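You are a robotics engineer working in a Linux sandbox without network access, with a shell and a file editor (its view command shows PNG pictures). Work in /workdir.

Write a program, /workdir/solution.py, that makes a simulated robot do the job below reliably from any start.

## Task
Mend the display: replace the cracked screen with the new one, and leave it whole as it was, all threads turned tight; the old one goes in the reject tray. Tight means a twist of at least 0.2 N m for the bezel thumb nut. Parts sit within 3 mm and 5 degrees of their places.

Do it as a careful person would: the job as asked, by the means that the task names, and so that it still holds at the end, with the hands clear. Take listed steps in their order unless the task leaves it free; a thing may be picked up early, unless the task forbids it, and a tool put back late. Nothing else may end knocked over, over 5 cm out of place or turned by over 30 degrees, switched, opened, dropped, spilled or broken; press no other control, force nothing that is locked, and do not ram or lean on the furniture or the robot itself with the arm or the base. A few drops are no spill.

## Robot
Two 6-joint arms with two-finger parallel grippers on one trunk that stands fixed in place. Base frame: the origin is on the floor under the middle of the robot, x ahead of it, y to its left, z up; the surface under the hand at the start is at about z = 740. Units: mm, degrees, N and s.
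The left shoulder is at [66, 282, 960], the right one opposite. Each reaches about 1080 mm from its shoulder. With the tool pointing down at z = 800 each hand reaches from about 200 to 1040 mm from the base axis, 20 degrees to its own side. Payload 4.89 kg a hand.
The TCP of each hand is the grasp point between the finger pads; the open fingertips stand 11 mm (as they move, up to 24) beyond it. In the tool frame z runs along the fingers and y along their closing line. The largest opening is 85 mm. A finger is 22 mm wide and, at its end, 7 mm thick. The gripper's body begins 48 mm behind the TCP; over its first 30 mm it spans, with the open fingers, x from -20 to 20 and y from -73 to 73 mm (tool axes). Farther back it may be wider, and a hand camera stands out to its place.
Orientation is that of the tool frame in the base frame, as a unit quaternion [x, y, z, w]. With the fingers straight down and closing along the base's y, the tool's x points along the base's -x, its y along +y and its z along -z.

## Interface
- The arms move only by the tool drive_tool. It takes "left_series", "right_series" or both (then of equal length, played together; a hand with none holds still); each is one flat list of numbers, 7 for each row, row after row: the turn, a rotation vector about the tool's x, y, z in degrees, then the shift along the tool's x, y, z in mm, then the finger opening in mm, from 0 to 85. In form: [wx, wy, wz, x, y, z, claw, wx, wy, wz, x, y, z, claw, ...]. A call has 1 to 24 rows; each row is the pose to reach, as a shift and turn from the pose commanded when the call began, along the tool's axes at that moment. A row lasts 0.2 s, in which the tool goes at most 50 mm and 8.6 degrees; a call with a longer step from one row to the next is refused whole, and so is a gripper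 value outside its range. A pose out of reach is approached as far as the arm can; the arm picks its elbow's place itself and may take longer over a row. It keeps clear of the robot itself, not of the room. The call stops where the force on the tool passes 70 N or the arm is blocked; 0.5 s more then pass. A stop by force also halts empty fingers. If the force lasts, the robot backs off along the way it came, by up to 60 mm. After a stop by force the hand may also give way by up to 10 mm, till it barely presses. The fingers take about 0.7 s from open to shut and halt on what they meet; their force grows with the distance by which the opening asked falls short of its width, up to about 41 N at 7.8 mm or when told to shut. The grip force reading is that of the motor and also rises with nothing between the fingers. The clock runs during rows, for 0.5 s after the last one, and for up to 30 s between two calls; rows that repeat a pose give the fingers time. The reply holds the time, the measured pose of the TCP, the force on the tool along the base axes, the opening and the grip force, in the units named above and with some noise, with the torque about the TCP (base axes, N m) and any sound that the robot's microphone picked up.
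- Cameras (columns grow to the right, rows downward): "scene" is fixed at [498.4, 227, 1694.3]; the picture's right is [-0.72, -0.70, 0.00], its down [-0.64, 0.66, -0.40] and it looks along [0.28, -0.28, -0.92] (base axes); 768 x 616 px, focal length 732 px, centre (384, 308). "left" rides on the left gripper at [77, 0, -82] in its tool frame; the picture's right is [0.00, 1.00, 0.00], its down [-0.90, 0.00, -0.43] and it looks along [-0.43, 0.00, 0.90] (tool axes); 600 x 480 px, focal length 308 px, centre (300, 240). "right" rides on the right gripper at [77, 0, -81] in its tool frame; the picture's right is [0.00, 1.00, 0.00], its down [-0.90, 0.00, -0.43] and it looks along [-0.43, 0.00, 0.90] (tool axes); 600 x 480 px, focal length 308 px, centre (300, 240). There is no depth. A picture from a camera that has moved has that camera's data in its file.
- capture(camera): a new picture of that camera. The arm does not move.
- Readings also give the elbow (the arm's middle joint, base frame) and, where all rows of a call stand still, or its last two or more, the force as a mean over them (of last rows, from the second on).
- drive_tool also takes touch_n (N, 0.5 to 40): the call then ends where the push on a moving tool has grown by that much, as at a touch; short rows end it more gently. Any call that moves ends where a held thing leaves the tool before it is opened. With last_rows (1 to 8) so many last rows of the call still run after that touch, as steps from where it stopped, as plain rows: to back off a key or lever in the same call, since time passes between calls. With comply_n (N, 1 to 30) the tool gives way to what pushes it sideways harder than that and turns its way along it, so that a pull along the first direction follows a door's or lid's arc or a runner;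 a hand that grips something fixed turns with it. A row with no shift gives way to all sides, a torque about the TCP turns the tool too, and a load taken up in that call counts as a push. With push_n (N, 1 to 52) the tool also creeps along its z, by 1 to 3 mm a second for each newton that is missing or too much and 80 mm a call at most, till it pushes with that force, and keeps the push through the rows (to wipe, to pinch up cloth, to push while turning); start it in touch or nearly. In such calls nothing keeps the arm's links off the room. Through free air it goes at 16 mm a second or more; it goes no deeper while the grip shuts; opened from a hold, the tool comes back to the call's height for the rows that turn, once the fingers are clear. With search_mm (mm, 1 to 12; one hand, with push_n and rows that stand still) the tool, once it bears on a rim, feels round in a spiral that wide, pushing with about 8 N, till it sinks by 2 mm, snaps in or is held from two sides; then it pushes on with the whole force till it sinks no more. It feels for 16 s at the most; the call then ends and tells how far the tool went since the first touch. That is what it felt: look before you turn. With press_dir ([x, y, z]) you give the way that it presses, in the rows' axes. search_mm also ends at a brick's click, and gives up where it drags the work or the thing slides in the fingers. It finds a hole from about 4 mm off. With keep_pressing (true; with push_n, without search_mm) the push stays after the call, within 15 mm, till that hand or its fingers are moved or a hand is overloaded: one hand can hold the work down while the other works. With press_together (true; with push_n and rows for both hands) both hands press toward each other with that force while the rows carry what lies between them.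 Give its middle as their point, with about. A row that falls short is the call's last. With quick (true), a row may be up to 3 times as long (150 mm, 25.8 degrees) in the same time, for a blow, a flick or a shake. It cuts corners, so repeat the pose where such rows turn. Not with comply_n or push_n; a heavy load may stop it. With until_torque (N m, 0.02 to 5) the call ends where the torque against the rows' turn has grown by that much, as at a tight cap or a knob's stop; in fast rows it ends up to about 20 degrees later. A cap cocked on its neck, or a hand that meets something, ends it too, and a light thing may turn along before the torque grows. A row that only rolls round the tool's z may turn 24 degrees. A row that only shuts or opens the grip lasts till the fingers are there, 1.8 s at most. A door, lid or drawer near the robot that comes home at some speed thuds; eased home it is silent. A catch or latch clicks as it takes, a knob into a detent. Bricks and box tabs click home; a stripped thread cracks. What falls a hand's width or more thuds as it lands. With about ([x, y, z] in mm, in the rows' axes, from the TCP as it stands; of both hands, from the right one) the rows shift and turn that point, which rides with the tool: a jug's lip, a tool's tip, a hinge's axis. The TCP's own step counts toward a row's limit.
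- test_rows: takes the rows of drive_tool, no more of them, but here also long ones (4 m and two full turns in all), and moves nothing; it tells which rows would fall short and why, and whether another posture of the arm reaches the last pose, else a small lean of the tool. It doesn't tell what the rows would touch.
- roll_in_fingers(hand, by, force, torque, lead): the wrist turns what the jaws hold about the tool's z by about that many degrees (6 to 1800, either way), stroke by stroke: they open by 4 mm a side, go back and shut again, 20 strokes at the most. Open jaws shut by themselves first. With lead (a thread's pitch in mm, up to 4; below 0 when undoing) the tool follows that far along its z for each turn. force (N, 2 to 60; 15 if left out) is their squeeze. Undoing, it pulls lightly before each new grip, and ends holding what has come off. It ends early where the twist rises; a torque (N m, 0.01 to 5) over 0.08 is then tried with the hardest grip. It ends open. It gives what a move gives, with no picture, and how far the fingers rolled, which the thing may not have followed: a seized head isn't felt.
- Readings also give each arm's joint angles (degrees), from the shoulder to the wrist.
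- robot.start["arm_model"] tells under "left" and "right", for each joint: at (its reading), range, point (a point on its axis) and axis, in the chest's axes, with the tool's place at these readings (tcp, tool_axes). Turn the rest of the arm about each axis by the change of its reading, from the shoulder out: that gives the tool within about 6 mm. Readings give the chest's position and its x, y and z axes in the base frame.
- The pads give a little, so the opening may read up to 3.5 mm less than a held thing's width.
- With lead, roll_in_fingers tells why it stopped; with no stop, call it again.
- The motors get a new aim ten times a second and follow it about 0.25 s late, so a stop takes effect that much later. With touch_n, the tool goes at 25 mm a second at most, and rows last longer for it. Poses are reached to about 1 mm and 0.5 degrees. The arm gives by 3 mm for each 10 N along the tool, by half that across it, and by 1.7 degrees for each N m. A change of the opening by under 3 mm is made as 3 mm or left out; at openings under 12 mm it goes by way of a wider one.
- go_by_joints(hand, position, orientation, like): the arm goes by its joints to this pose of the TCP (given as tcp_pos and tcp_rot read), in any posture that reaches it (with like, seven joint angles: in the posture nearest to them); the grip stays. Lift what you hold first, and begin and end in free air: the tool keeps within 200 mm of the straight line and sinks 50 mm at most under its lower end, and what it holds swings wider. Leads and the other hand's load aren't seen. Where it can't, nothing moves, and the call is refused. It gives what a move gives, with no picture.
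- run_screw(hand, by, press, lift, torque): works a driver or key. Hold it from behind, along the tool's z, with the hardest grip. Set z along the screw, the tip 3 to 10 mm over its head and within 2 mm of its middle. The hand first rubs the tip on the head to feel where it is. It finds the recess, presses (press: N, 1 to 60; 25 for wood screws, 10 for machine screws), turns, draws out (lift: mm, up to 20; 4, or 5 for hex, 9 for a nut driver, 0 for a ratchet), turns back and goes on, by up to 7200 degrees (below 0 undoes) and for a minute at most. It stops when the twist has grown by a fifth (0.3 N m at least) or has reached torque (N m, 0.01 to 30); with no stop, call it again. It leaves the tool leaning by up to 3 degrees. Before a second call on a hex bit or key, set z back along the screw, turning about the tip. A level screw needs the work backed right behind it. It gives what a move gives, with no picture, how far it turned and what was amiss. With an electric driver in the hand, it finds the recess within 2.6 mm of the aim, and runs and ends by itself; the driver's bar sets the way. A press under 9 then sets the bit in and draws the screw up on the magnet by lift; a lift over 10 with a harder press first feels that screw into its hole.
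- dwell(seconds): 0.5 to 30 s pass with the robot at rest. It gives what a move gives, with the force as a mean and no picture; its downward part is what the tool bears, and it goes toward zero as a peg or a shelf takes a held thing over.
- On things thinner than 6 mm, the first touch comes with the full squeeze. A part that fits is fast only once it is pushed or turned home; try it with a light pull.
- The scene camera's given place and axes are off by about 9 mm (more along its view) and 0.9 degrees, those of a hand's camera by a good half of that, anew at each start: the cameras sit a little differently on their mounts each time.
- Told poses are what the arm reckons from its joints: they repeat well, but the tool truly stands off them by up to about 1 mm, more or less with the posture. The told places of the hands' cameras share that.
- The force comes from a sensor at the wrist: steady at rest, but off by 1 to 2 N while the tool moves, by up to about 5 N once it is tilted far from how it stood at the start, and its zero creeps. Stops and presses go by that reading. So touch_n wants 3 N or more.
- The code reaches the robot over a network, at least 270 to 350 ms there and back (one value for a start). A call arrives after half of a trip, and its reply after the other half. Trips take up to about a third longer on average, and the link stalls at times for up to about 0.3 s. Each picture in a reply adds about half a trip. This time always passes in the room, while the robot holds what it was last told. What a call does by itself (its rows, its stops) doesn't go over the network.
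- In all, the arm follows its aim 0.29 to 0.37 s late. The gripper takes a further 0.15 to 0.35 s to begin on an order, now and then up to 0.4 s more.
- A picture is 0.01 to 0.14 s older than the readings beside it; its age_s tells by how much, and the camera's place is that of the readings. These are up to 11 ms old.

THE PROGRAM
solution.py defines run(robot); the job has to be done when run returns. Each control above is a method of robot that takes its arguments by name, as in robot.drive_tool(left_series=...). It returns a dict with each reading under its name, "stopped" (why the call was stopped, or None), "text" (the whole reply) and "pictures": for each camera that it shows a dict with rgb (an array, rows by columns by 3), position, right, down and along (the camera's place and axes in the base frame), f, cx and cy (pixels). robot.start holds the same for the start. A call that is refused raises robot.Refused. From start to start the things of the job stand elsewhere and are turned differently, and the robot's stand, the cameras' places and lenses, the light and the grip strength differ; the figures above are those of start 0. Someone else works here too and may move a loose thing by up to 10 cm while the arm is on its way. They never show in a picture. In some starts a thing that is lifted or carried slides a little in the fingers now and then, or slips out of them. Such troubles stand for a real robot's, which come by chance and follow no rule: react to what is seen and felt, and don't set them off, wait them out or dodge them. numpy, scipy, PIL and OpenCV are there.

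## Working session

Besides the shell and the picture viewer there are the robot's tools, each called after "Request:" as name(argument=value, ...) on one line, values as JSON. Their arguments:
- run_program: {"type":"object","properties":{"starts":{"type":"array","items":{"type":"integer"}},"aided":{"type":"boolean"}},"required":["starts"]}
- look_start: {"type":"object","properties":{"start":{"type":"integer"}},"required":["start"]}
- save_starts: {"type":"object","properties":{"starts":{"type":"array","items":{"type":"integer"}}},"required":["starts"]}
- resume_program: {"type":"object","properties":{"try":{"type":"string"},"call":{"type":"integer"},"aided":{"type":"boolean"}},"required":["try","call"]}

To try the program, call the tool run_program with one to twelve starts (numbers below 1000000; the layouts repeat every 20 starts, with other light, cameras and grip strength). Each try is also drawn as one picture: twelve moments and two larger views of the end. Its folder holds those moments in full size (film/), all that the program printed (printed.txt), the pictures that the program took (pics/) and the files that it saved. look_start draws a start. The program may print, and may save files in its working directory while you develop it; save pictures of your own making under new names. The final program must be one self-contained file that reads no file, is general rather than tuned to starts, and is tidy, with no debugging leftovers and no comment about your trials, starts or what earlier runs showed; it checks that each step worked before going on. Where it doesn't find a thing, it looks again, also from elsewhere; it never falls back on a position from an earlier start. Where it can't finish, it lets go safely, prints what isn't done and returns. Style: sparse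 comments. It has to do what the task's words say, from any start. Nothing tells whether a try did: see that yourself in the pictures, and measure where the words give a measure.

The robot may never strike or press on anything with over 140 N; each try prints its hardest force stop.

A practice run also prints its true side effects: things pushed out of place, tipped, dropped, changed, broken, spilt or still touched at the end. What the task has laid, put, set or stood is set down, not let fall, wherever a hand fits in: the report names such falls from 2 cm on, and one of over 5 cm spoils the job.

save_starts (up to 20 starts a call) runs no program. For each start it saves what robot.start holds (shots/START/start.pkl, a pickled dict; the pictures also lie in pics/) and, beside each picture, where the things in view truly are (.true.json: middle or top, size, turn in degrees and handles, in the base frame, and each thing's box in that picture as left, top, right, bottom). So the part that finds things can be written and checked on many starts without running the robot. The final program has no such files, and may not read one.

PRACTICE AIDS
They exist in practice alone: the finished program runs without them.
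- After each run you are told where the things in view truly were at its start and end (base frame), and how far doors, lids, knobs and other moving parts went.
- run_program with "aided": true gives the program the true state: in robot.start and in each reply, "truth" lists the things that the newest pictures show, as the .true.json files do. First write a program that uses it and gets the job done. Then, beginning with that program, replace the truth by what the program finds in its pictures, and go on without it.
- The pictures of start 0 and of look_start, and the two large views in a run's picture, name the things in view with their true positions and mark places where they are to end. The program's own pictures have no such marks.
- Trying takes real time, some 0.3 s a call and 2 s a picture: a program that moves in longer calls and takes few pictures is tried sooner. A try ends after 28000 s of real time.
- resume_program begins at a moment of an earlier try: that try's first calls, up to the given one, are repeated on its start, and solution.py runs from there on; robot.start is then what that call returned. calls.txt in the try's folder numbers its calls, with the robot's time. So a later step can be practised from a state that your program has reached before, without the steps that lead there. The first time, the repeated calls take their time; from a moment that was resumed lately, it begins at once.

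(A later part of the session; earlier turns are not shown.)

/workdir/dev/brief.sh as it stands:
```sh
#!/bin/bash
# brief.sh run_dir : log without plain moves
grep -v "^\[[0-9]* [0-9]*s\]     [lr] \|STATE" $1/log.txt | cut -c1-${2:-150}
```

Request:
run_program(starts=[174,194,214,149,169,121,141,105,106,107,108,110], aided=true)

```text
start 174: the program ran to its end; ended at 1412 s after 685 calls; force stops 0; side effects: none; picture: runs/029_start174/film.png
truly, at the start (base frame, mm): new screen middle [803.0, -235.0, 763.0], turned -90.0 degrees; display window middle [863.0, 25.0, 779.0], turned -90.0 degrees; display bezel middle [863.0, 25.0, 777.0], turned -90.0 degrees; bezel thumb nut middle [863.0, 109.0, 796.0], turned -90.0 degrees; bezel thumb nut middle [863.0, -59.0, 796.0], turned -90.0 degrees; cracked screen middle [863.0, 25.0, 772.0], turned -90.0 degrees; reject tray top [943.0, -235.0, 754.0], turned -90.0 degrees; reject tray middle [943.0, -235.0, 763.0], turned -90.0 degrees
truly, at the end (base frame, mm): new screen middle [863.0, 24.0, 772.0], turned -90.0 degrees; display window middle [863.0, 25.0, 779.0], turned -91.0 degrees; display bezel middle [864.0, 24.0, 777.0], turned -91.0 degrees; bezel thumb nut middle [864.0, 109.0, 796.0], turned -105.0 degrees; bezel thumb nut middle [862.0, -59.0, 795.0], turned -103.0 degrees; cracked screen middle [943.0, -236.0, 758.0], turned -90.0 degrees; reject tray top [943.0, -235.0, 754.0], turned -90.0 degrees; reject tray middle [943.0, -235.0, 763.0], turned -90.0 degrees; display housing middle [863.0, 25.0, 774.0], turned -91.0 degrees; display work board middle [903.0, 25.0, 766.0], turned -90.0 degrees
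Setback: the bezel slipped out of the fingers.
Setback: the window slipped out of the fingers.
Setback: the cracked screen slipped out of the fingers.
Setback: the new screen slipped out of the fingers.
Setback: the window slipped out of the fingers.
Setback: the bezel slipped out of the fingers.
The display is mended.
sim 1412.2 real 2754 calls 685

start 194: the program ran to its end; ended at 1539 s after 734 calls; force stops 0; side effects: none; picture: runs/029_start194/film.png
truly, at the start (base frame, mm): new screen middle [803.0, -235.0, 763.0], turned -90.0 degrees; display window middle [863.0, 25.0, 779.0], turned -90.0 degrees; display bezel middle [863.0, 25.0, 777.0], turned -90.0 degrees; bezel thumb nut middle [863.0, 109.0, 796.0], turned -90.0 degrees; bezel thumb nut middle [863.0, -59.0, 796.0], turned -90.0 degrees; cracked screen middle [863.0, 25.0, 772.0], turned -90.0 degrees; reject tray top [943.0, -235.0, 754.0], turned -90.0 degrees; reject tray middle [943.0, -235.0, 763.0], turned -90.0 degrees
truly, at the end (base frame, mm): new screen middle [863.0, 25.0, 772.0], turned -90.0 degrees; display window middle [863.0, 26.0, 779.0], turned -91.0 degrees; display bezel middle [862.0, 26.0, 777.0], turned -91.0 degrees; bezel thumb nut middle [864.0, 109.0, 795.0], turned 95.0 degrees; bezel thumb nut middle [862.0, -59.0, 796.0], turned 38.0 degrees; cracked screen middle [943.0, -234.0, 758.0], turned -90.0 degrees; reject tray top [943.0, -235.0, 754.0], turned -90.0 degrees; reject tray middle [943.0, -235.0, 763.0], turned -90.0 degrees; display housing middle [863.0, 25.0, 774.0], turned -91.0 degrees; display work board middle [903.0, 25.0, 766.0], turned -90.0 degrees
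Setback: the bezel slipped out of the fingers.
Setback: the window slipped out of the fingers.
Setback: the window slipped out of the fingers.
Setback: the cracked screen slipped out of the fingers.
Setback: the new screen slipped out of the fingers.
Setback: the new screen slipped out of the fingers.
Setback: the new screen was out of reach.
Setback: the fingers met something beside the new screen.
Setback: the window slipped out of the fingers.
Setback: the bezel slipped out of the fingers.
The display is mended.
sim 1538.8 real 2910 calls 734

start 214: the program ran to its end; ended at 1714 s after 800 calls; force stops 0; side effects: none; picture: runs/029_start214/film.png
truly, at the start (base frame, mm): new screen middle [803.0, -235.0, 763.0], turned -90.0 degrees; display window middle [863.0, 25.0, 779.0], turned -90.0 degrees; display bezel middle [863.0, 25.0, 777.0], turned -90.0 degrees; bezel thumb nut middle [863.0, 109.0, 796.0], turned -90.0 degrees; bezel thumb nut middle [863.0, -59.0, 796.0], turned -90.0 degrees; cracked screen middle [863.0, 25.0, 772.0], turned -90.0 degrees; reject tray top [943.0, -235.0, 754.0], turned -90.0 degrees; reject tray middle [943.0, -235.0, 763.0], turned -90.0 degrees; display housing middle [863.0, 25.0, 774.0], turned -90.0 degrees
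truly, at the end (base frame, mm): new screen middle [863.0, 25.0, 772.0], turned -91.0 degrees; display window middle [864.0, 25.0, 779.0], turned -91.0 degrees; display bezel middle [864.0, 25.0, 777.0], turned -91.0 degrees; bezel thumb nut middle [864.0, 109.0, 796.0], turned -95.0 degrees; bezel thumb nut middle [862.0, -59.0, 795.0], turned -117.0 degrees; cracked screen middle [944.0, -235.0, 758.0], turned -90.0 degrees; reject tray top [943.0, -235.0, 754.0], turned -90.0 degrees; reject tray middle [943.0, -235.0, 763.0], turned -90.0 degrees; display housing middle [863.0, 25.0, 774.0], turned -91.0 degrees; display work board middle [903.0, 25.0, 766.0], turned -90.0 degrees
Setback: the bezel slipped out of the fingers.
Setback: the window slipped out of the fingers.
Setback: the window was out of reach.
Setback: the window was out of reach.
Setback: the fingers met something beside the window.
Setback: the window was out of reach.
Setback: the window was out of reach.
Setback: the cracked screen slipped out of the fingers.
Setback: the new screen slipped out of the fingers.
Setback: the window slipped out of the fingers.
Setback: the bezel slipped out of the fingers.
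The display is mended.
sim 1713.9 real 3289 calls 800

start 149: the program ran to its end; ended at 1453 s after 719 calls; force stops 0; side effects: none; picture: runs/029_start149/film.png
truly, at the start (base frame, mm): new screen middle [753.0, -185.0, 763.0], turned -90.0 degrees; display window middle [813.0, 75.0, 779.0], turned -90.0 degrees; display bezel middle [813.0, 75.0, 777.0], turned -90.0 degrees; bezel thumb nut middle [813.0, 159.0, 796.0], turned -90.0 degrees; bezel thumb nut middle [813.0, -9.0, 796.0], turned -90.0 degrees; cracked screen middle [813.0, 75.0, 772.0], turned -90.0 degrees; reject tray top [866.0, -162.0, 754.0], turned -103.0 degrees; display housing middle [813.0, 75.0, 774.0], turned -90.0 degrees; display work board middle [853.0, 75.0, 766.0], turned -90.0 degrees
truly, at the end (base frame, mm): new screen middle [813.0, 75.0, 772.0], turned -90.0 degrees; display window middle [813.0, 74.0, 779.0], turned -90.0 degrees; display bezel middle [813.0, 74.0, 777.0], turned -90.0 degrees; bezel thumb nut middle [813.0, 158.0, 795.0], turned 113.0 degrees; bezel thumb nut middle [812.0, -10.0, 796.0], turned -94.0 degrees; cracked screen middle [874.0, -170.0, 758.0], turned -107.0 degrees; reject tray top [874.0, -169.0, 754.0], turned -107.0 degrees; reject tray middle [874.0, -169.0, 763.0], turned -107.0 degrees; display housing middle [812.0, 74.0, 774.0], turned -90.0 degrees; display work board middle [853.0, 75.0, 766.0], turned -90.0 degrees
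Setback: the bezel slipped out of the fingers.
Setback: something came along with the window.
Setback: the cracked screen slipped out of the fingers.
Setback: the new screen slipped out of the fingers.
Setback: the window slipped out of the fingers.
Setback: the bezel slipped out of the fingers.
The display is mended.
sim 1452.6 real 2894 calls 719

start 169: the program ran to its end; ended at 1421 s after 651 calls; force stops 0; side effects: none; picture: runs/029_start169/film.png
truly, at the start (base frame, mm): new screen middle [753.0, -185.0, 763.0], turned -90.0 degrees; display window middle [813.0, 75.0, 779.0], turned -90.0 degrees; display bezel middle [813.0, 75.0, 777.0], turned -90.0 degrees; bezel thumb nut middle [813.0, 159.0, 796.0], turned -90.0 degrees; bezel thumb nut middle [813.0, -9.0, 796.0], turned -90.0 degrees; cracked screen middle [813.0, 75.0, 772.0], turned -90.0 degrees; reject tray top [866.0, -162.0, 754.0], turned -103.0 degrees; display housing middle [813.0, 75.0, 774.0], turned -90.0 degrees; display work board middle [853.0, 75.0, 766.0], turned -90.0 degrees; reject tray middle [866.0, -162.0, 763.0], turned -103.0 degrees
truly, at the end (base frame, mm): new screen middle [813.0, 75.0, 772.0], turned -90.0 degrees; display window middle [813.0, 75.0, 779.0], turned -90.0 degrees; display bezel middle [813.0, 75.0, 777.0], turned -90.0 degrees; bezel thumb nut middle [813.0, 158.0, 796.0], turned -97.0 degrees; bezel thumb nut middle [812.0, -10.0, 795.0], turned -124.0 degrees; cracked screen middle [866.0, -162.0, 758.0], turned -103.0 degrees; reject tray top [866.0, -162.0, 754.0], turned -103.0 degrees; reject tray middle [866.0, -162.0, 763.0], turned -103.0 degrees; display housing middle [813.0, 74.0, 774.0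], turned -90.0 degrees; display work board middle [853.0, 75.0, 766.0], turned -90.0 degrees
Setback: the bezel slipped out of the fingers.
Setback: the cracked screen slipped out of the fingers.
Setback: the new screen slipped out of the fingers.
Setback: the window slipped out of the fingers.
Setback: the bezel slipped out of the fingers.
The display is mended.
sim 1420.5 real 2796 calls 651

start 121: the program ran to its end; ended at 1350 s after 671 calls; force stops 0; side effects: none; picture: runs/029_start121/film.png
truly, at the start (base frame, mm): new screen middle [753.0, -285.0, 763.0], turned -90.0 degrees; display window middle [813.0, -25.0, 779.0], turned -90.0 degrees; display bezel middle [813.0, -25.0, 777.0], turned -90.0 degrees; bezel thumb nut middle [813.0, 59.0, 796.0], turned -90.0 degrees; bezel thumb nut middle [813.0, -109.0, 796.0], turned -90.0 degrees; cracked screen middle [813.0, -25.0, 772.0], turned -90.0 degrees; reject tray top [852.0, -270.0, 754.0], turned 97.0 degrees; reject tray middle [852.0, -270.0, 763.0], turned 97.0 degrees; display housing middle [813.0, -25.0, 774.0], turned -90.0 degrees; display work board middle [853.0, -25.0, 766.0], turned -90.0 degrees
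truly, at the end (base frame, mm): new screen middle [813.0, -25.0, 772.0], turned -91.0 degrees; display window middle [812.0, -25.0, 779.0], turned -90.0 degrees; display bezel middle [812.0, -26.0, 777.0], turned -90.0 degrees; bezel thumb nut middle [813.0, 58.0, 795.0], turned 104.0 degrees; bezel thumb nut middle [812.0, -110.0, 796.0], turned 55.0 degrees; cracked screen middle [852.0, -271.0, 758.0], turned -83.0 degrees; reject tray top [852.0, -270.0, 754.0], turned 97.0 degrees; reject tray middle [852.0, -270.0, 763.0], turned 97.0 degrees; display housing middle [813.0, -26.0, 774.0], turned -90.0 degrees; display work board middle [853.0, -25.0, 766.0], turned -90.0 degrees
Setback: the bezel slipped out of the fingers.
Setback: the window slipped out of the fingers.
Setback: the cracked screen slipped out of the fingers.
Setback: the new screen slipped out of the fingers.
Setback: the window slipped out of the fingers.
Setback: the bezel slipped out of the fingers.
The display is mended.
sim 1349.9 real 2572 calls 671

start 141: the program ran to its end; ended at 1617 s after 704 calls; force stops 0; side effects: none; picture: runs/029_start141/film.png
truly, at the start (base frame, mm): new screen middle [753.0, -285.0, 763.0], turned -90.0 degrees; display window middle [813.0, -25.0, 779.0], turned -90.0 degrees; display bezel middle [813.0, -25.0, 777.0], turned -90.0 degrees; bezel thumb nut middle [813.0, 59.0, 796.0], turned -90.0 degrees; bezel thumb nut middle [813.0, -109.0, 796.0], turned -90.0 degrees; cracked screen middle [813.0, -25.0, 772.0], turned -90.0 degrees; reject tray top [852.0, -270.0, 754.0], turned 97.0 degrees; reject tray middle [852.0, -270.0, 763.0], turned 97.0 degrees; display housing middle [813.0, -25.0, 774.0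], turned -90.0 degrees; display work board middle [853.0, -25.0, 766.0], turned -90.0 degrees
truly, at the end (base frame, mm): new screen middle [813.0, -26.0, 772.0], turned -90.0 degrees; display window middle [813.0, -26.0, 779.0], turned -90.0 degrees; display bezel middle [814.0, -26.0, 777.0], turned -91.0 degrees; bezel thumb nut middle [814.0, 58.0, 796.0], turned 15.0 degrees; bezel thumb nut middle [812.0, -110.0, 795.0], turned -116.0 degrees; cracked screen middle [849.0, -223.0, 758.0], turned -35.0 degrees; reject tray top [847.0, -225.0, 754.0], turned 145.0 degrees; reject tray middle [847.0, -225.0, 763.0], turned 145.0 degrees; display housing middle [813.0, -26.0, 774.0], turned -91.0 degrees; display work board middle [853.0, -25.0, 766.0], turned -90.0 degrees
Setback: the window slipped out of the fingers.
Setback: the window slipped out of the fingers.
Setback: the new screen slipped out of the fingers.
Setback: the fingers met something beside the new screen.
Setback: something is in the way of the new screen.
Setback: the fingers met something beside the new screen.
Setback: the window slipped out of the fingers.
The display is mended.
sim 1616.7 real 3251 calls 704

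start 105: the program ran to its end; ended at 1405 s after 668 calls; force stops 0; side effects: none; picture: runs/029_start105/film.png
truly, at the start (base frame, mm): new screen middle [703.0, -185.0, 763.0], turned -90.0 degrees; display window middle [763.0, 75.0, 779.0], turned -90.0 degrees; display bezel middle [763.0, 75.0, 777.0], turned -90.0 degrees; bezel thumb nut middle [763.0, 159.0, 796.0], turned -90.0 degrees; bezel thumb nut middle [763.0, -9.0, 796.0], turned -90.0 degrees; cracked screen middle [763.0, 75.0, 772.0], turned -90.0 degrees; reject tray top [843.0, -185.0, 754.0], turned -90.0 degrees; display housing middle [763.0, 75.0, 774.0], turned -90.0 degrees; display work board middle [803.0, 75.0, 766.0], turned -90.0 degrees; reject tray middle [843.0, -185.0, 763.0], turned -90.0 degrees
truly, at the end (base frame, mm): new screen middle [762.0, 74.0, 772.0], turned -90.0 degrees; display window middle [762.0, 74.0, 779.0], turned -90.0 degrees; display bezel middle [762.0, 74.0, 777.0], turned -90.0 degrees; bezel thumb nut middle [763.0, 158.0, 795.0], turned 87.0 degrees; bezel thumb nut middle [762.0, -10.0, 796.0], turned 48.0 degrees; cracked screen middle [845.0, -186.0, 758.0], turned -91.0 degrees; reject tray top [845.0, -186.0, 754.0], turned -91.0 degrees; reject tray middle [845.0, -186.0, 763.0], turned -91.0 degrees; display housing middle [762.0, 74.0, 774.0], turned -90.0 degrees; display work board middle [803.0, 75.0, 766.0], turned -90.0 degrees
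Setback: the bezel slipped out of the fingers.
Setback: the window slipped out of the fingers.
Setback: the cracked screen slipped out of the fingers.
Setback: the new screen slipped out of the fingers.
Setback: the window slipped out of the fingers.
Setback: the bezel slipped out of the fingers.
The display is mended.
sim 1405.2 real 2880 calls 668

start 106: the program ran to its end; ended at 1656 s after 751 calls; force stops 0; side effects: none; picture: runs/029_start106/film.png
truly, at the start (base frame, mm): new screen middle [703.0, -185.0, 763.0], turned -90.0 degrees; display window middle [763.0, 75.0, 779.0], turned -90.0 degrees; display bezel middle [763.0, 75.0, 777.0], turned -90.0 degrees; bezel thumb nut middle [763.0, 159.0, 796.0], turned -90.0 degrees; bezel thumb nut middle [763.0, -9.0, 796.0], turned -90.0 degrees; cracked screen middle [763.0, 75.0, 772.0], turned -90.0 degrees; reject tray top [843.0, -185.0, 754.0], turned -90.0 degrees; display housing middle [763.0, 75.0, 774.0], turned -90.0 degrees; reject tray middle [843.0, -185.0, 763.0], turned -90.0 degrees; display work board middle [803.0, 75.0, 766.0], turned -90.0 degrees
truly, at the end (base frame, mm): new screen middle [763.0, 74.0, 772.0], turned -91.0 degrees; display window middle [762.0, 74.0, 779.0], turned -90.0 degrees; display bezel middle [762.0, 75.0, 777.0], turned -90.0 degrees; bezel thumb nut middle [763.0, 159.0, 795.0], turned 92.0 degrees; bezel thumb nut middle [762.0, -9.0, 796.0], turned -19.0 degrees; cracked screen middle [843.0, -186.0, 758.0], turned -90.0 degrees; reject tray top [843.0, -185.0, 754.0], turned -90.0 degrees; reject tray middle [843.0, -185.0, 763.0], turned -90.0 degrees; display housing middle [763.0, 75.0, 774.0], turned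 -90.0 degrees; display work board middle [803.0, 75.0, 766.0], turned -90.0 degrees
Setback: the bezel slipped out of the fingers.
Setback: the bezel slipped out of the fingers.
Setback: the window slipped out of the fingers.
Setback: the cracked screen slipped out of the fingers.
Setback: the new screen slipped out of the fingers.
Setback: the window slipped out of the fingers.
Setback: the window slipped out of the fingers.
Setback: the bezel slipped out of the fingers.
The display is mended.
sim 1655.7 real 3136 calls 751

start 107: the program ran to its end; ended at 1413 s after 662 calls; force stops 0; side effects: none; picture: runs/029_start107/film.png
truly, at the start (base frame, mm): new screen middle [703.0, -185.0, 763.0], turned -90.0 degrees; display window middle [763.0, 75.0, 779.0], turned -90.0 degrees; display bezel middle [763.0, 75.0, 777.0], turned -90.0 degrees; bezel thumb nut middle [763.0, 159.0, 796.0], turned -90.0 degrees; bezel thumb nut middle [763.0, -9.0, 796.0], turned -90.0 degrees; cracked screen middle [763.0, 75.0, 772.0], turned -90.0 degrees; reject tray top [843.0, -185.0, 754.0], turned -90.0 degrees; display housing middle [763.0, 75.0, 774.0], turned -90.0 degrees; display work board middle [803.0, 75.0, 766.0], turned -90.0 degrees; reject tray middle [843.0, -185.0, 763.0], turned -90.0 degrees
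truly, at the end (base frame, mm): new screen middle [763.0, 74.0, 772.0], turned -90.0 degrees; display window middle [763.0, 74.0, 779.0], turned -90.0 degrees; display bezel middle [763.0, 74.0, 777.0], turned -90.0 degrees; bezel thumb nut middle [763.0, 158.0, 796.0], turned -97.0 degrees; bezel thumb nut middle [762.0, -10.0, 795.0], turned -123.0 degrees; cracked screen middle [843.0, -186.0, 758.0], turned -90.0 degrees; reject tray top [843.0, -185.0, 754.0], turned -90.0 degrees; reject tray middle [843.0, -185.0, 763.0], turned -90.0 degrees; display housing middle [763.0, 74.0, 774.0], turned -90.0 degrees; display work board middle [803.0, 75.0, 766.0], turned -90.0 degrees
Setback: the bezel slipped out of the fingers.
Setback: the window slipped out of the fingers.
Setback: the cracked screen slipped out of the fingers.
Setback: the new screen slipped out of the fingers.
Setback: the window slipped out of the fingers.
Setback: the bezel slipped out of the fingers.
The display is mended.
sim 1412.5 real 2873 calls 662

start 108: the program ran to its end; ended at 1495 s after 712 calls; force stops 0; side effects: none; picture: runs/029_start108/film.png
truly, at the start (base frame, mm): new screen middle [603.0, -185.0, 763.0], turned -90.0 degrees; display window middle [663.0, 75.0, 779.0], turned -90.0 degrees; display bezel middle [663.0, 75.0, 777.0], turned -90.0 degrees; bezel thumb nut middle [663.0, 159.0, 796.0], turned -90.0 degrees; bezel thumb nut middle [663.0, -9.0, 796.0], turned -90.0 degrees; cracked screen middle [663.0, 75.0, 772.0], turned -90.0 degrees; reject tray top [743.0, -185.0, 754.0], turned -90.0 degrees; reject tray middle [743.0, -185.0, 763.0], turned -90.0 degrees; display housing middle [663.0, 75.0, 774.0], turned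 -90.0 degrees; display work board middle [703.0, 75.0, 766.0], turned -90.0 degrees
truly, at the end (base frame, mm): new screen middle [663.0, 75.0, 772.0], turned -90.0 degrees; display window middle [663.0, 75.0, 779.0], turned -90.0 degrees; display bezel middle [663.0, 75.0, 777.0], turned -90.0 degrees; bezel thumb nut middle [663.0, 159.0, 796.0], turned -98.0 degrees; bezel thumb nut middle [662.0, -9.0, 795.0], turned -129.0 degrees; cracked screen middle [743.0, -185.0, 758.0], turned -90.0 degrees; reject tray top [743.0, -185.0, 754.0], turned -90.0 degrees; reject tray middle [743.0, -185.0, 763.0], turned -90.0 degrees; display housing middle [663.0, 75.0, 774.0], turned -90.0 degrees; display work board middle [703.0, 75.0, 766.0], turned -90.0 degrees
Setback: the bezel slipped out of the fingers.
Setback: the window slipped out of the fingers.
Setback: the cracked screen slipped out of the fingers.
Setback: the new screen slipped out of the fingers.
Setback: the new screen slipped out of the fingers.
Setback: the window slipped out of the fingers.
Setback: the bezel slipped out of the fingers.
The display is mended.
sim 1494.4 real 2951 calls 712

start 110: the program ran to its end; ended at 1569 s after 778 calls; force stops 0; side effects: none; picture: runs/029_start110/film.png
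truly, at the start (base frame, mm): new screen middle [653.0, -235.0, 763.0], turned -90.0 degrees; display window middle [713.0, 25.0, 779.0], turned -90.0 degrees; display bezel middle [713.0, 25.0, 777.0], turned -90.0 degrees; bezel thumb nut middle [713.0, 109.0, 796.0], turned -90.0 degrees; bezel thumb nut middle [713.0, -59.0, 796.0], turned -90.0 degrees; cracked screen middle [713.0, 25.0, 772.0], turned -90.0 degrees; reject tray top [793.0, -235.0, 754.0], turned -90.0 degrees; reject tray middle [793.0, -235.0, 763.0], turned -90.0 degrees; display housing middle [713.0, 25.0, 774.0], turned -90.0 degrees; display work board middle [753.0, 25.0, 766.0], turned -90.0 degrees
truly, at the end (base frame, mm): new screen middle [713.0, 25.0, 772.0], turned -91.0 degrees; display window middle [713.0, 25.0, 779.0], turned -91.0 degrees; display bezel middle [714.0, 25.0, 777.0], turned -91.0 degrees; bezel thumb nut middle [714.0, 109.0, 796.0], turned -93.0 degrees; bezel thumb nut middle [712.0, -59.0, 795.0], turned -120.0 degrees; cracked screen middle [794.0, -236.0, 758.0], turned -91.0 degrees; reject tray top [794.0, -235.0, 754.0], turned -91.0 degrees; reject tray middle [794.0, -235.0, 763.0], turned -91.0 degrees; display housing middle [713.0, 25.0, 774.0], turned -91.0 degrees; display work board middle [753.0, 25.0, 766.0], turned -90.0 degrees
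Setback: the bezel slipped out of the fingers.
Setback: the window slipped out of the fingers.
Setback: the cracked screen slipped out of the fingers.
Setback: the new screen slipped out of the fingers.
Setback: the fingers met something beside the new screen.
Setback: something is in the way of the new screen.
Setback: the new screen slipped out of the fingers.
Setback: the fingers met something beside the new screen.
Setback: the new screen slipped out of the fingers.
Setback: the window slipped out of the fingers.
Setback: the bezel slipped out of the fingers.
The display is mended.
sim 1568.7 real 3228 calls 778
```

```bash
cd /workdir; dev/brief.sh runs/029_start141 175 | sed -n '/STEP right refit/,/STEP left refit window/p' | grep -v "level\|grip "; dev/brief.sh runs/029_start141 175 | grep "spot tray"
```

```text
[262 592s] STEP right refit new screen empty housing
[264 595s]   spot empty housing #1 [812.5 -25.8 767.5] yaw 90.41 tilt 0.00 sup 0.78  TRUE [813.0, -26.0, 774.0] yaw -90.0 tilt 0 z [750.0, 798.0] 
[266 599s]   spot screen #1 [753.0 -284.9 766.8] yaw 90.05 tilt 0.57 sup 1.00  TRUE [753.0, -285.0, 763.0] yaw -90.0 tilt 0 z [759.0, 768.0] 
[275 616s]   spot screen held [752.9 -284.5 792.6] yaw 270.26 tilt 0.00 sup 1.00  TRUE [753.0, -285.0, 789.0] yaw -90.0 tilt 0 z [784.0, 793.0]
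[276 621s] DROP new screen [ -16. -199.   59.]
[277 623s]   LOST [ 797.6 -224.9  825.4] 45.9 None
[277 623s] RETRY the new screen slipped out of the fingers
[281 628s]   spot screen #89 [776.7 -218.6 770.0] yaw 289.91 tilt 32.51 sup 0.76  TRUE [778.0, -220.0, 771.0] yaw -70.0 tilt 28 z [750.0, 791.0] 
[281 628s] DRAG new screen [776.7 -218.6 770.0] yaw 289.91 tilt 32.51 sup 0.76
[288 657s]   spot screen #51 [730.7 -228.0 765.1] yaw 301.25 tilt 6.37 sup 1.00  TRUE [731.0, -229.0, 762.0] yaw -59.0 tilt 7 z [750.0, 774.0] 
[290 676s] RETRY the fingers met something beside the new screen
[293 680s]   spot screen #1 [731.3 -227.9 765.1] yaw 301.29 tilt 6.78 sup 0.99  TRUE [731.0, -229.0, 762.0] yaw -59.0 tilt 7 z [750.0, 774.0] 
[293 680s] DRAG new screen [731.3 -227.9 765.1] yaw 301.29 tilt 6.78 sup 0.99
[300 698s]   spot screen #10 [705.9 -227.3 763.2] yaw 300.04 tilt 17.44 sup 1.00  TRUE [707.0, -228.0, 760.0] yaw -60.0 tilt 17 z [740.0, 780.0] 
[309 720s]   spot screen held [705.7 -227.1 808.0] yaw 300.14 tilt 17.40 sup 1.00  TRUE [707.0, -228.0, 804.0] yaw -60.0 tilt 17 z [784.0, 824.0]
[312 727s]   spot screen held [753.2 -287.5 790.8] yaw 270.04 tilt 2.41 sup 0.98  TRUE [753.0, -286.0, 786.0] yaw -90.0 tilt 4 z [778.0, 795.0]
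[313 729s]   lowered: above by 21.01
[313 729s] RETRY something is in the way of the new screen
[315 730s]   spot screen held [753.0 -287.2 792.1] yaw 270.11 tilt 1.50 sup 0.97  TRUE [753.0, -286.0, 788.0] yaw -90.0 tilt 3 z [780.0, 795.0]
[317 734s]   spot screen held [708.2 -286.0 792.3] yaw 270.22 tilt 1.59 sup 0.96  TRUE [708.0, -284.0, 788.0] yaw -90.0 tilt 3 z [780.0, 795.0]
[319 738s]   lowered: above by 2.5
[324 747s]   spot empty housing #1 [813.0 -25.9 767.5] yaw 90.43 tilt 0.00 sup 0.91  TRUE [813.0, -26.0, 774.0] yaw -90.0 tilt 0 z [750.0, 798.0] 
[326 750s]   spot screen #49 [679.3 -287.5 757.3] yaw 270.08 tilt 19.86 sup 0.83  TRUE [680.0, -285.0, 750.0] yaw -90.0 tilt 17 z [740.0, 761.0] 
[326 750s] DRAG new screen [679.3 -287.5 757.3] yaw 270.08 tilt 19.86 sup 0.83
[333 774s]   spot screen #11 [664.9 -282.4 747.5] yaw 265.07 tilt 0.73 sup 1.00  TRUE [665.0, -283.0, 744.0] yaw -95.0 tilt 0 z [740.0, 749.0] 
[336 787s] RETRY the fingers met something beside the new screen
[339 792s]   spot empty housing #1 [812.8 -25.8 767.5] yaw 90.38 tilt 0.00 sup 0.79  TRUE [813.0, -26.0, 774.0] yaw -90.0 tilt 0 z [750.0, 798.0] 
[341 796s]   spot screen #1 [665.0 -282.4 747.4] yaw 265.12 tilt 1.37 sup 1.00  TRUE [665.0, -283.0, 744.0] yaw -95.0 tilt 0 z [740.0, 749.0] 
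[341 796s] DRAG new screen [664.9 -282.6 748.5] yaw 265.08 tilt 0.00 sup 1.00
[349 817s]   spot screen #5 [641.1 -268.2 747.2] yaw 265.25 tilt 1.08 sup 0.99  TRUE [642.0, -269.0, 744.0] yaw -95.0 tilt 0 z [740.0, 749.0] 
[358 835s]   spot screen held [641.1 -268.4 792.3] yaw 265.19 tilt 0.00 sup 1.00  TRUE [641.0, -269.0, 788.0] yaw -95.0 tilt 0 z [784.0, 793.0]
[360 844s]   spot screen held [813.0 -202.6 814.4] yaw 269.91 tilt 0.00 sup 1.00  TRUE [813.0, -203.0, 810.0] yaw -90.0 tilt 0 z [806.0, 815.0]
[362 852s]   spot screen held [812.6 -24.8 814.0] yaw 270.36 tilt 0.00 sup 1.00  TRUE [813.0, -25.0, 810.0] yaw -90.0 tilt 0 z [806.0, 815.0]
[364 860s]   lowered: above by -0.0
[369 866s]   lies_at screen True  TRUE [813.0, -25.0, 772.0] yaw -90.0 tilt 0 z [768.0, 777.0]
[369 866s] STEP left refit window housing
[234 541s]   spot tray #2 [851.9 -270.3 775.5] yaw 97.06 tilt 0.00 sup 1.00  TRUE [852.0, -270.0, 763.0] yaw 97.0 tilt 0 z [750.0, 776.0] 
[250 575s]   spot tray #4 [852.1 -270.6 775.5] yaw 97.03 tilt 0.00 sup 0.73  TRUE [852.0, -270.0, 763.0] yaw 97.0 tilt 0 z [750.0, 776.0] 
[260 590s]   spot tray #1 [851.8 -270.3 775.5] yaw 97.06 tilt 0.00 sup 1.00  TRUE [852.0, -270.0, 763.0] yaw 97.0 tilt 0 z [750.0, 776.0] 
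```

```bash
cd /workdir; dev/brief.sh runs/029_start110 175 | sed -n '/STEP right refit/,/STEP left refit window/p' | grep -v "level\|grip "; echo; dev/brief.sh runs/029_start214 175 | sed -n '/STEP left park window/,/STEP right reject/p' | grep -v "level\|grip "
```

```text
[260 540s] STEP right refit new screen empty housing
[262 544s]   spot empty housing #1 [711.8 24.9 767.1] yaw 90.40 tilt 0.00 sup 0.90  TRUE [713.0, 25.0, 774.0] yaw -89.0 tilt 0 z [750.0, 798.0] 
[264 547s]   spot screen #1 [651.8 -234.2 766.8] yaw 89.93 tilt 0.23 sup 1.00  TRUE [653.0, -235.0, 763.0] yaw -90.0 tilt 0 z [759.0, 768.0] 
[273 564s]   spot screen held [651.9 -234.1 792.6] yaw 269.81 tilt 0.00 sup 1.00  TRUE [653.0, -235.0, 789.0] yaw -90.0 tilt 0 z [784.0, 793.0]
[275 569s]   spot screen held [711.9 -152.6 814.6] yaw 269.82 tilt 0.00 sup 1.00  TRUE [713.0, -153.0, 811.0] yaw -90.0 tilt 0 z [806.0, 815.0]
[276 575s] DROP new screen [ -0. -61.  64.]
[277 577s]   LOST [712.  -35.9 830.5] 45.9 None
[277 577s] RETRY the new screen slipped out of the fingers
[281 582s]   spot screen #13 [769.4 -10.4 761.0] yaw 266.32 tilt 3.76 sup 1.00  TRUE [770.0, -11.0, 758.0] yaw -94.0 tilt 3 z [750.0, 767.0] 
[284 594s] RETRY the fingers met something beside the new screen
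[287 597s]   spot screen #1 [768.7 -10.4 761.5] yaw 266.32 tilt 3.72 sup 1.00  TRUE [770.0, -11.0, 758.0] yaw -94.0 tilt 3 z [750.0, 767.0] 
[287 597s] DRAG new screen [768.7 -10.4 761.5] yaw 266.32 tilt 3.72 sup 1.00
[294 616s]   spot screen #2 [791.2 2.2 757.8] yaw 266.51 tilt 1.30 sup 1.00  TRUE [792.0, 2.0, 754.0] yaw -93.0 tilt 0 z [750.0, 759.0] 
[303 632s]   spot screen held [791.0 2.4 791.3] yaw 266.42 tilt 0.00 sup 1.00  TRUE [792.0, 2.0, 787.0] yaw -93.0 tilt 0 z [783.0, 792.0]
[305 641s] RETRY something is in the way of the new screen
[307 642s]   spot screen held [730.1 -101.1 813.3] yaw 267.89 tilt 0.00 sup 1.00  TRUE [731.0, -102.0, 810.0] yaw -92.0 tilt 0 z [805.0, 814.0]
[309 650s]   spot screen held [650.0 -233.5 791.6] yaw 269.40 tilt 0.00 sup 1.00  TRUE [651.0, -234.0, 788.0] yaw -91.0 tilt 0 z [783.0, 793.0]
[311 655s]   lowered: above by 0.42
[316 663s]   spot empty housing #1 [710.5 25.8 767.1] yaw 89.88 tilt 0.00 sup 0.92  TRUE [712.0, 26.0, 774.0] yaw -90.0 tilt 0 z [750.0, 798.0] 
[318 666s]   spot screen #1 [650.4 -233.4 766.6] yaw 269.39 tilt 0.21 sup 1.00  TRUE [652.0, -234.0, 763.0] yaw -91.0 tilt 0 z [759.0, 768.0] 
[327 683s]   spot screen held [650.0 -233.6 792.2] yaw 269.18 tilt 0.00 sup 1.00  TRUE [651.0, -234.0, 788.0] yaw -91.0 tilt 0 z [784.0, 793.0]
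[328 688s]   LOST [ 710.1 -153.2  829.6] 18.8 stopped in row 11 (right hand): the held thing left the tool; the commanded pose is now the measured one
[328 688s] RETRY the new screen slipped out of the fingers
[332 694s]   spot screen #2 [705.8 -162.3 762.5] yaw 271.39 tilt 13.25 sup 1.00  TRUE [706.0, -163.0, 759.0] yaw -89.0 tilt 13 z [750.0, 768.0] 
[334 700s] RETRY the fingers met something beside the new screen
[337 703s]   spot screen #1 [705.8 -162.4 762.7] yaw 271.41 tilt 13.46 sup 1.00  TRUE [706.0, -163.0, 759.0] yaw -89.0 tilt 13 z [750.0, 768.0] 
[337 703s] DRAG new screen [705.8 -162.4 762.7] yaw 271.41 tilt 13.46 sup 1.00
[343 716s]   spot screen #1 [706.1 -162.6 757.3] yaw 273.71 tilt 0.34 sup 1.00  TRUE [707.0, -163.0, 754.0] yaw -86.0 tilt 0 z [750.0, 759.0] 
[352 732s]   spot screen held [705.9 -162.3 792.2] yaw 273.68 tilt 0.00 sup 1.00  TRUE [707.0, -163.0, 789.0] yaw -86.0 tilt 0 z [784.0, 793.0]
[354 738s]   spot screen held [652.0 -234.5 792.5] yaw 270.18 tilt 0.00 sup 1.00  TRUE [653.0, -235.0, 789.0] yaw -90.0 tilt 0 z [784.0, 793.0]
[356 743s]   lowered: above by 0.12
[361 750s]   spot empty housing #1 [710.9 26.0 767.1] yaw 89.86 tilt 0.00 sup 0.94  TRUE [712.0, 26.0, 774.0] yaw -90.0 tilt 0 z [750.0, 798.0] 
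[363 754s]   spot screen #1 [653.2 -234.4 766.7] yaw 270.12 tilt 0.44 sup 1.00  TRUE [653.0, -235.0, 763.0] yaw -90.0 tilt 0 z [759.0, 768.0] 
[372 770s]   spot screen held [652.5 -234.5 792.1] yaw 269.92 tilt 0.00 sup 1.00  TRUE [654.0, -235.0, 789.0] yaw -90.0 tilt 0 z [784.0, 793.0]
[373 773s]   LOST [ 688.5 -184.6  821.7] 31.4 stopped in row 7 (right hand): the held thing left the tool; the commanded pose is now the measured one
[373 773s] RETRY the new screen slipped out of the fingers
[377 779s]   spot screen #2 [678.3 -192.0 766.1] yaw 270.44 tilt 0.28 sup 1.00  TRUE [680.0, -193.0, 763.0] yaw -89.0 tilt 0 z [759.0, 768.0] 
[386 796s]   spot screen held [678.0 -191.7 792.1] yaw 270.36 tilt 0.00 sup 1.00  TRUE [679.0, -193.0, 788.0] yaw -90.0 tilt 0 z [784.0, 793.0]
[388 800s]   spot screen held [651.5 -234.2 792.7] yaw 269.83 tilt 0.00 sup 1.00  TRUE [652.0, -235.0, 789.0] yaw -90.0 tilt 0 z [784.0, 793.0]
[390 804s]   lowered: above by 0.3
[395 812s]   spot empty housing #1 [710.7 26.0 767.1] yaw 89.88 tilt 0.00 sup 0.84  TRUE [712.0, 26.0, 774.0] yaw -90.0 tilt 0 z [750.0, 798.0] 
[397 816s]   spot screen #1 [651.5 -234.3 766.5] yaw 269.76 tilt 1.24 sup 1.00  TRUE [653.0, -235.0, 763.0] yaw -90.0 tilt 0 z [759.0, 768.0] 
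[406 832s]   spot screen held [651.6 -234.2 791.6] yaw 269.79 tilt 0.00 sup 1.00  TRUE [652.0, -235.0, 788.0] yaw -90.0 tilt 0 z [783.0, 793.0]
[408 837s]   spot screen held [711.5 -152.1 814.3] yaw 269.80 tilt 0.00 sup 1.00  TRUE [712.0, -153.0, 811.0] yaw -90.0 tilt 0 z [806.0, 815.0]
[410 846s]   spot screen held [710.6 26.5 814.6] yaw 269.78 tilt 0.00 sup 1.00  TRUE [711.0, 26.0, 811.0] yaw -90.0 tilt 0 z [807.0, 816.0]
[412 853s]   lowered: above by -0.1
[417 859s]   lies_at screen True  TRUE [712.0, 26.0, 772.0] yaw -90.0 tilt 0 z [768.0, 777.0]
[417 859s] STEP left refit window housing

[171 391s] STEP left park window -48
[174 394s]   spot rails #1 [913.1 277.3 758.9] yaw 0.03 tilt 0.00 sup 0.50  
[176 398s]   spot window #1 [863.3 26.0 781.8] yaw 90.47 tilt 0.30 sup 1.00  TRUE [863.0, 26.0, 779.0] yaw -89.0 tilt 0 z [777.0, 782.0] 
[185 414s]   spot window held [862.7 26.5 810.3] yaw 90.46 tilt 0.00 sup 0.93  TRUE [863.0, 26.0, 808.0] yaw -89.0 tilt 0 z [806.0, 811.0]
[186 419s] DROP window [-0. 81. 61.]
[187 420s]   LOST [863.2 106.4 829.1] 45.5 None
[187 420s] RETRY the window slipped out of the fingers
[191 426s]   spot window #49 None  TRUE [898.0, 89.0, 768.0] yaw -83.0 tilt 53 z [750.0, 786.0] near [863.2 107.2 810.8] yaw 90.19 tilt 0.00
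[193 432s]   spot window #89 [898.9 89.3 771.3] yaw 96.73 tilt 51.64 sup 0.84  TRUE [898.0, 89.0, 768.0] yaw -83.0 tilt 53 z [750.0, 786.0] 
[195 441s]   spot window #49 [898.7 89.4 771.2] yaw 96.68 tilt 51.73 sup 0.78  TRUE [898.0, 89.0, 768.0] yaw -83.0 tilt 53 z [750.0, 786.0] 
[195 441s] DRAG window [898.7 89.4 771.2] yaw 96.68 tilt 51.73 sup 0.78
[202 463s]   spot window #1 [908.3 90.6 764.1] yaw 90.56 tilt 25.37 sup 0.98  TRUE [908.0, 90.0, 761.0] yaw -89.0 tilt 26 z [750.0, 773.0] 
[202 463s] DRAG window [908.3 90.6 764.1] yaw 90.56 tilt 25.37 sup 0.98
[209 480s]   spot window #1 [908.8 91.2 764.1] yaw 90.58 tilt 25.53 sup 0.96  TRUE [908.0, 91.0, 761.0] yaw -89.0 tilt 26 z [750.0, 773.0] 
[209 480s] DRAG window [908.8 91.2 764.1] yaw 90.58 tilt 25.53 sup 0.96
[217 498s]   spot window #1 [908.4 90.9 764.1] yaw 90.58 tilt 25.53 sup 0.97  TRUE [908.0, 91.0, 761.0] yaw -89.0 tilt 26 z [750.0, 773.0] 
[217 498s] DRAG window [908.4 90.9 764.1] yaw 90.58 tilt 25.53 sup 0.97
[224 516s]   spot window #1 [908.1 90.1 764.2] yaw 90.73 tilt 25.53 sup 0.97  TRUE [908.0, 90.0, 761.0] yaw -89.0 tilt 26 z [750.0, 773.0] 
[224 516s] RETRY the window was out of reach
[226 518s]   spot window #1 [908.1 90.0 764.2] yaw 90.69 tilt 25.53 sup 0.97  TRUE [908.0, 90.0, 761.0] yaw -89.0 tilt 26 z [750.0, 773.0] 
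[226 518s] DRAG window [908.1 90.0 764.2] yaw 90.69 tilt 25.53 sup 0.97
[234 537s]   spot window #1 [908.3 89.9 763.9] yaw 90.70 tilt 25.46 sup 0.97  TRUE [908.0, 90.0, 761.0] yaw -89.0 tilt 26 z [750.0, 773.0] 
[234 537s] DRAG window [908.3 89.9 763.9] yaw 90.70 tilt 25.46 sup 0.97
[241 555s]   spot window #2 [906.5 98.4 764.3] yaw 91.34 tilt 25.61 sup 0.96  TRUE [906.0, 98.0, 761.0] yaw -89.0 tilt 26 z [750.0, 773.0] 
[241 555s] DRAG window [906.5 98.4 764.3] yaw 91.34 tilt 25.61 sup 0.96
[249 573s]   spot window #1 [906.6 98.2 764.1] yaw 91.29 tilt 25.55 sup 0.96  TRUE [906.0, 98.0, 761.0] yaw -89.0 tilt 26 z [750.0, 773.0] 
[249 573s] DRAG window [906.6 98.2 764.1] yaw 91.29 tilt 25.55 sup 0.96
[256 591s]   spot window #1 [908.4 98.4 764.1] yaw 90.63 tilt 25.61 sup 0.97  TRUE [908.0, 98.0, 761.0] yaw -89.0 tilt 26 z [750.0, 773.0] 
[256 591s] RETRY the window was out of reach
[258 593s]   spot window #1 [908.4 98.5 764.1] yaw 90.64 tilt 25.52 sup 0.96  TRUE [908.0, 98.0, 761.0] yaw -89.0 tilt 26 z [750.0, 773.0] 
[258 593s] DRAG window [908.4 98.5 764.1] yaw 90.64 tilt 25.52 sup 0.96
[266 611s]   spot window #1 [908.6 98.3 763.9] yaw 90.63 tilt 25.48 sup 0.96  TRUE [908.0, 98.0, 761.0] yaw -89.0 tilt 26 z [750.0, 773.0] 
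[266 611s] DRAG window [908.6 98.3 763.9] yaw 90.63 tilt 25.48 sup 0.96
[273 628s]   spot window #1 [913.1 95.9 757.9] yaw 90.33 tilt 9.53 sup 1.00  TRUE [913.0, 96.0, 756.0] yaw -90.0 tilt 10 z [750.0, 762.0] 
[277 638s] RETRY the fingers met something beside the window
[280 642s]   spot window #1 [913.2 95.7 757.8] yaw 90.32 tilt 9.73 sup 1.00  TRUE [913.0, 96.0, 756.0] yaw -90.0 tilt 10 z [750.0, 762.0] 
[280 642s] DRAG window [913.2 95.7 757.8] yaw 90.32 tilt 9.73 sup 1.00
[287 660s]   spot window #1 [915.9 98.3 758.0] yaw 90.07 tilt 9.72 sup 1.00  TRUE [916.0, 98.0, 756.0] yaw -90.0 tilt 10 z [750.0, 762.0] 
[287 660s] DRAG window [915.9 98.3 758.0] yaw 90.07 tilt 9.72 sup 1.00
[294 680s]   spot window #1 [916.9 98.2 758.1] yaw 89.85 tilt 9.74 sup 1.00  TRUE [917.0, 98.0, 756.0] yaw -90.0 tilt 10 z [750.0, 762.0] 
[294 680s] RETRY the window was out of reach
[296 682s]   spot window #1 [916.9 98.2 758.0] yaw 89.86 tilt 9.72 sup 1.00  TRUE [917.0, 98.0, 756.0] yaw -90.0 tilt 10 z [750.0, 762.0] 
[296 682s] DRAG window [916.9 98.2 758.0] yaw 89.86 tilt 9.72 sup 1.00
[303 701s]   spot window #2 [930.8 105.7 754.3] yaw 89.82 tilt 0.72 sup 1.00  TRUE [931.0, 105.0, 752.0] yaw -90.0 tilt 0 z [750.0, 755.0] 
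[303 701s] RETRY the window was out of reach
[305 704s]   spot window #1 [930.9 105.7 754.4] yaw 89.81 tilt 0.37 sup 1.00  TRUE [931.0, 105.0, 752.0] yaw -90.0 tilt 0 z [750.0, 755.0] 
[314 720s]   spot window held [931.4 106.5 788.6] yaw 89.35 tilt 0.00 sup 0.93  TRUE [931.0, 105.0, 786.0] yaw -91.0 tilt 0 z [783.0, 789.0]
[316 730s]   spot window held [866.3 277.2 788.7] yaw 89.89 tilt 0.00 sup 0.93  TRUE [867.0, 276.0, 786.0] yaw -90.0 tilt 0 z [784.0, 789.0]
[318 735s]   lowered: above by 0.1
[320 738s] STEP right reject
```

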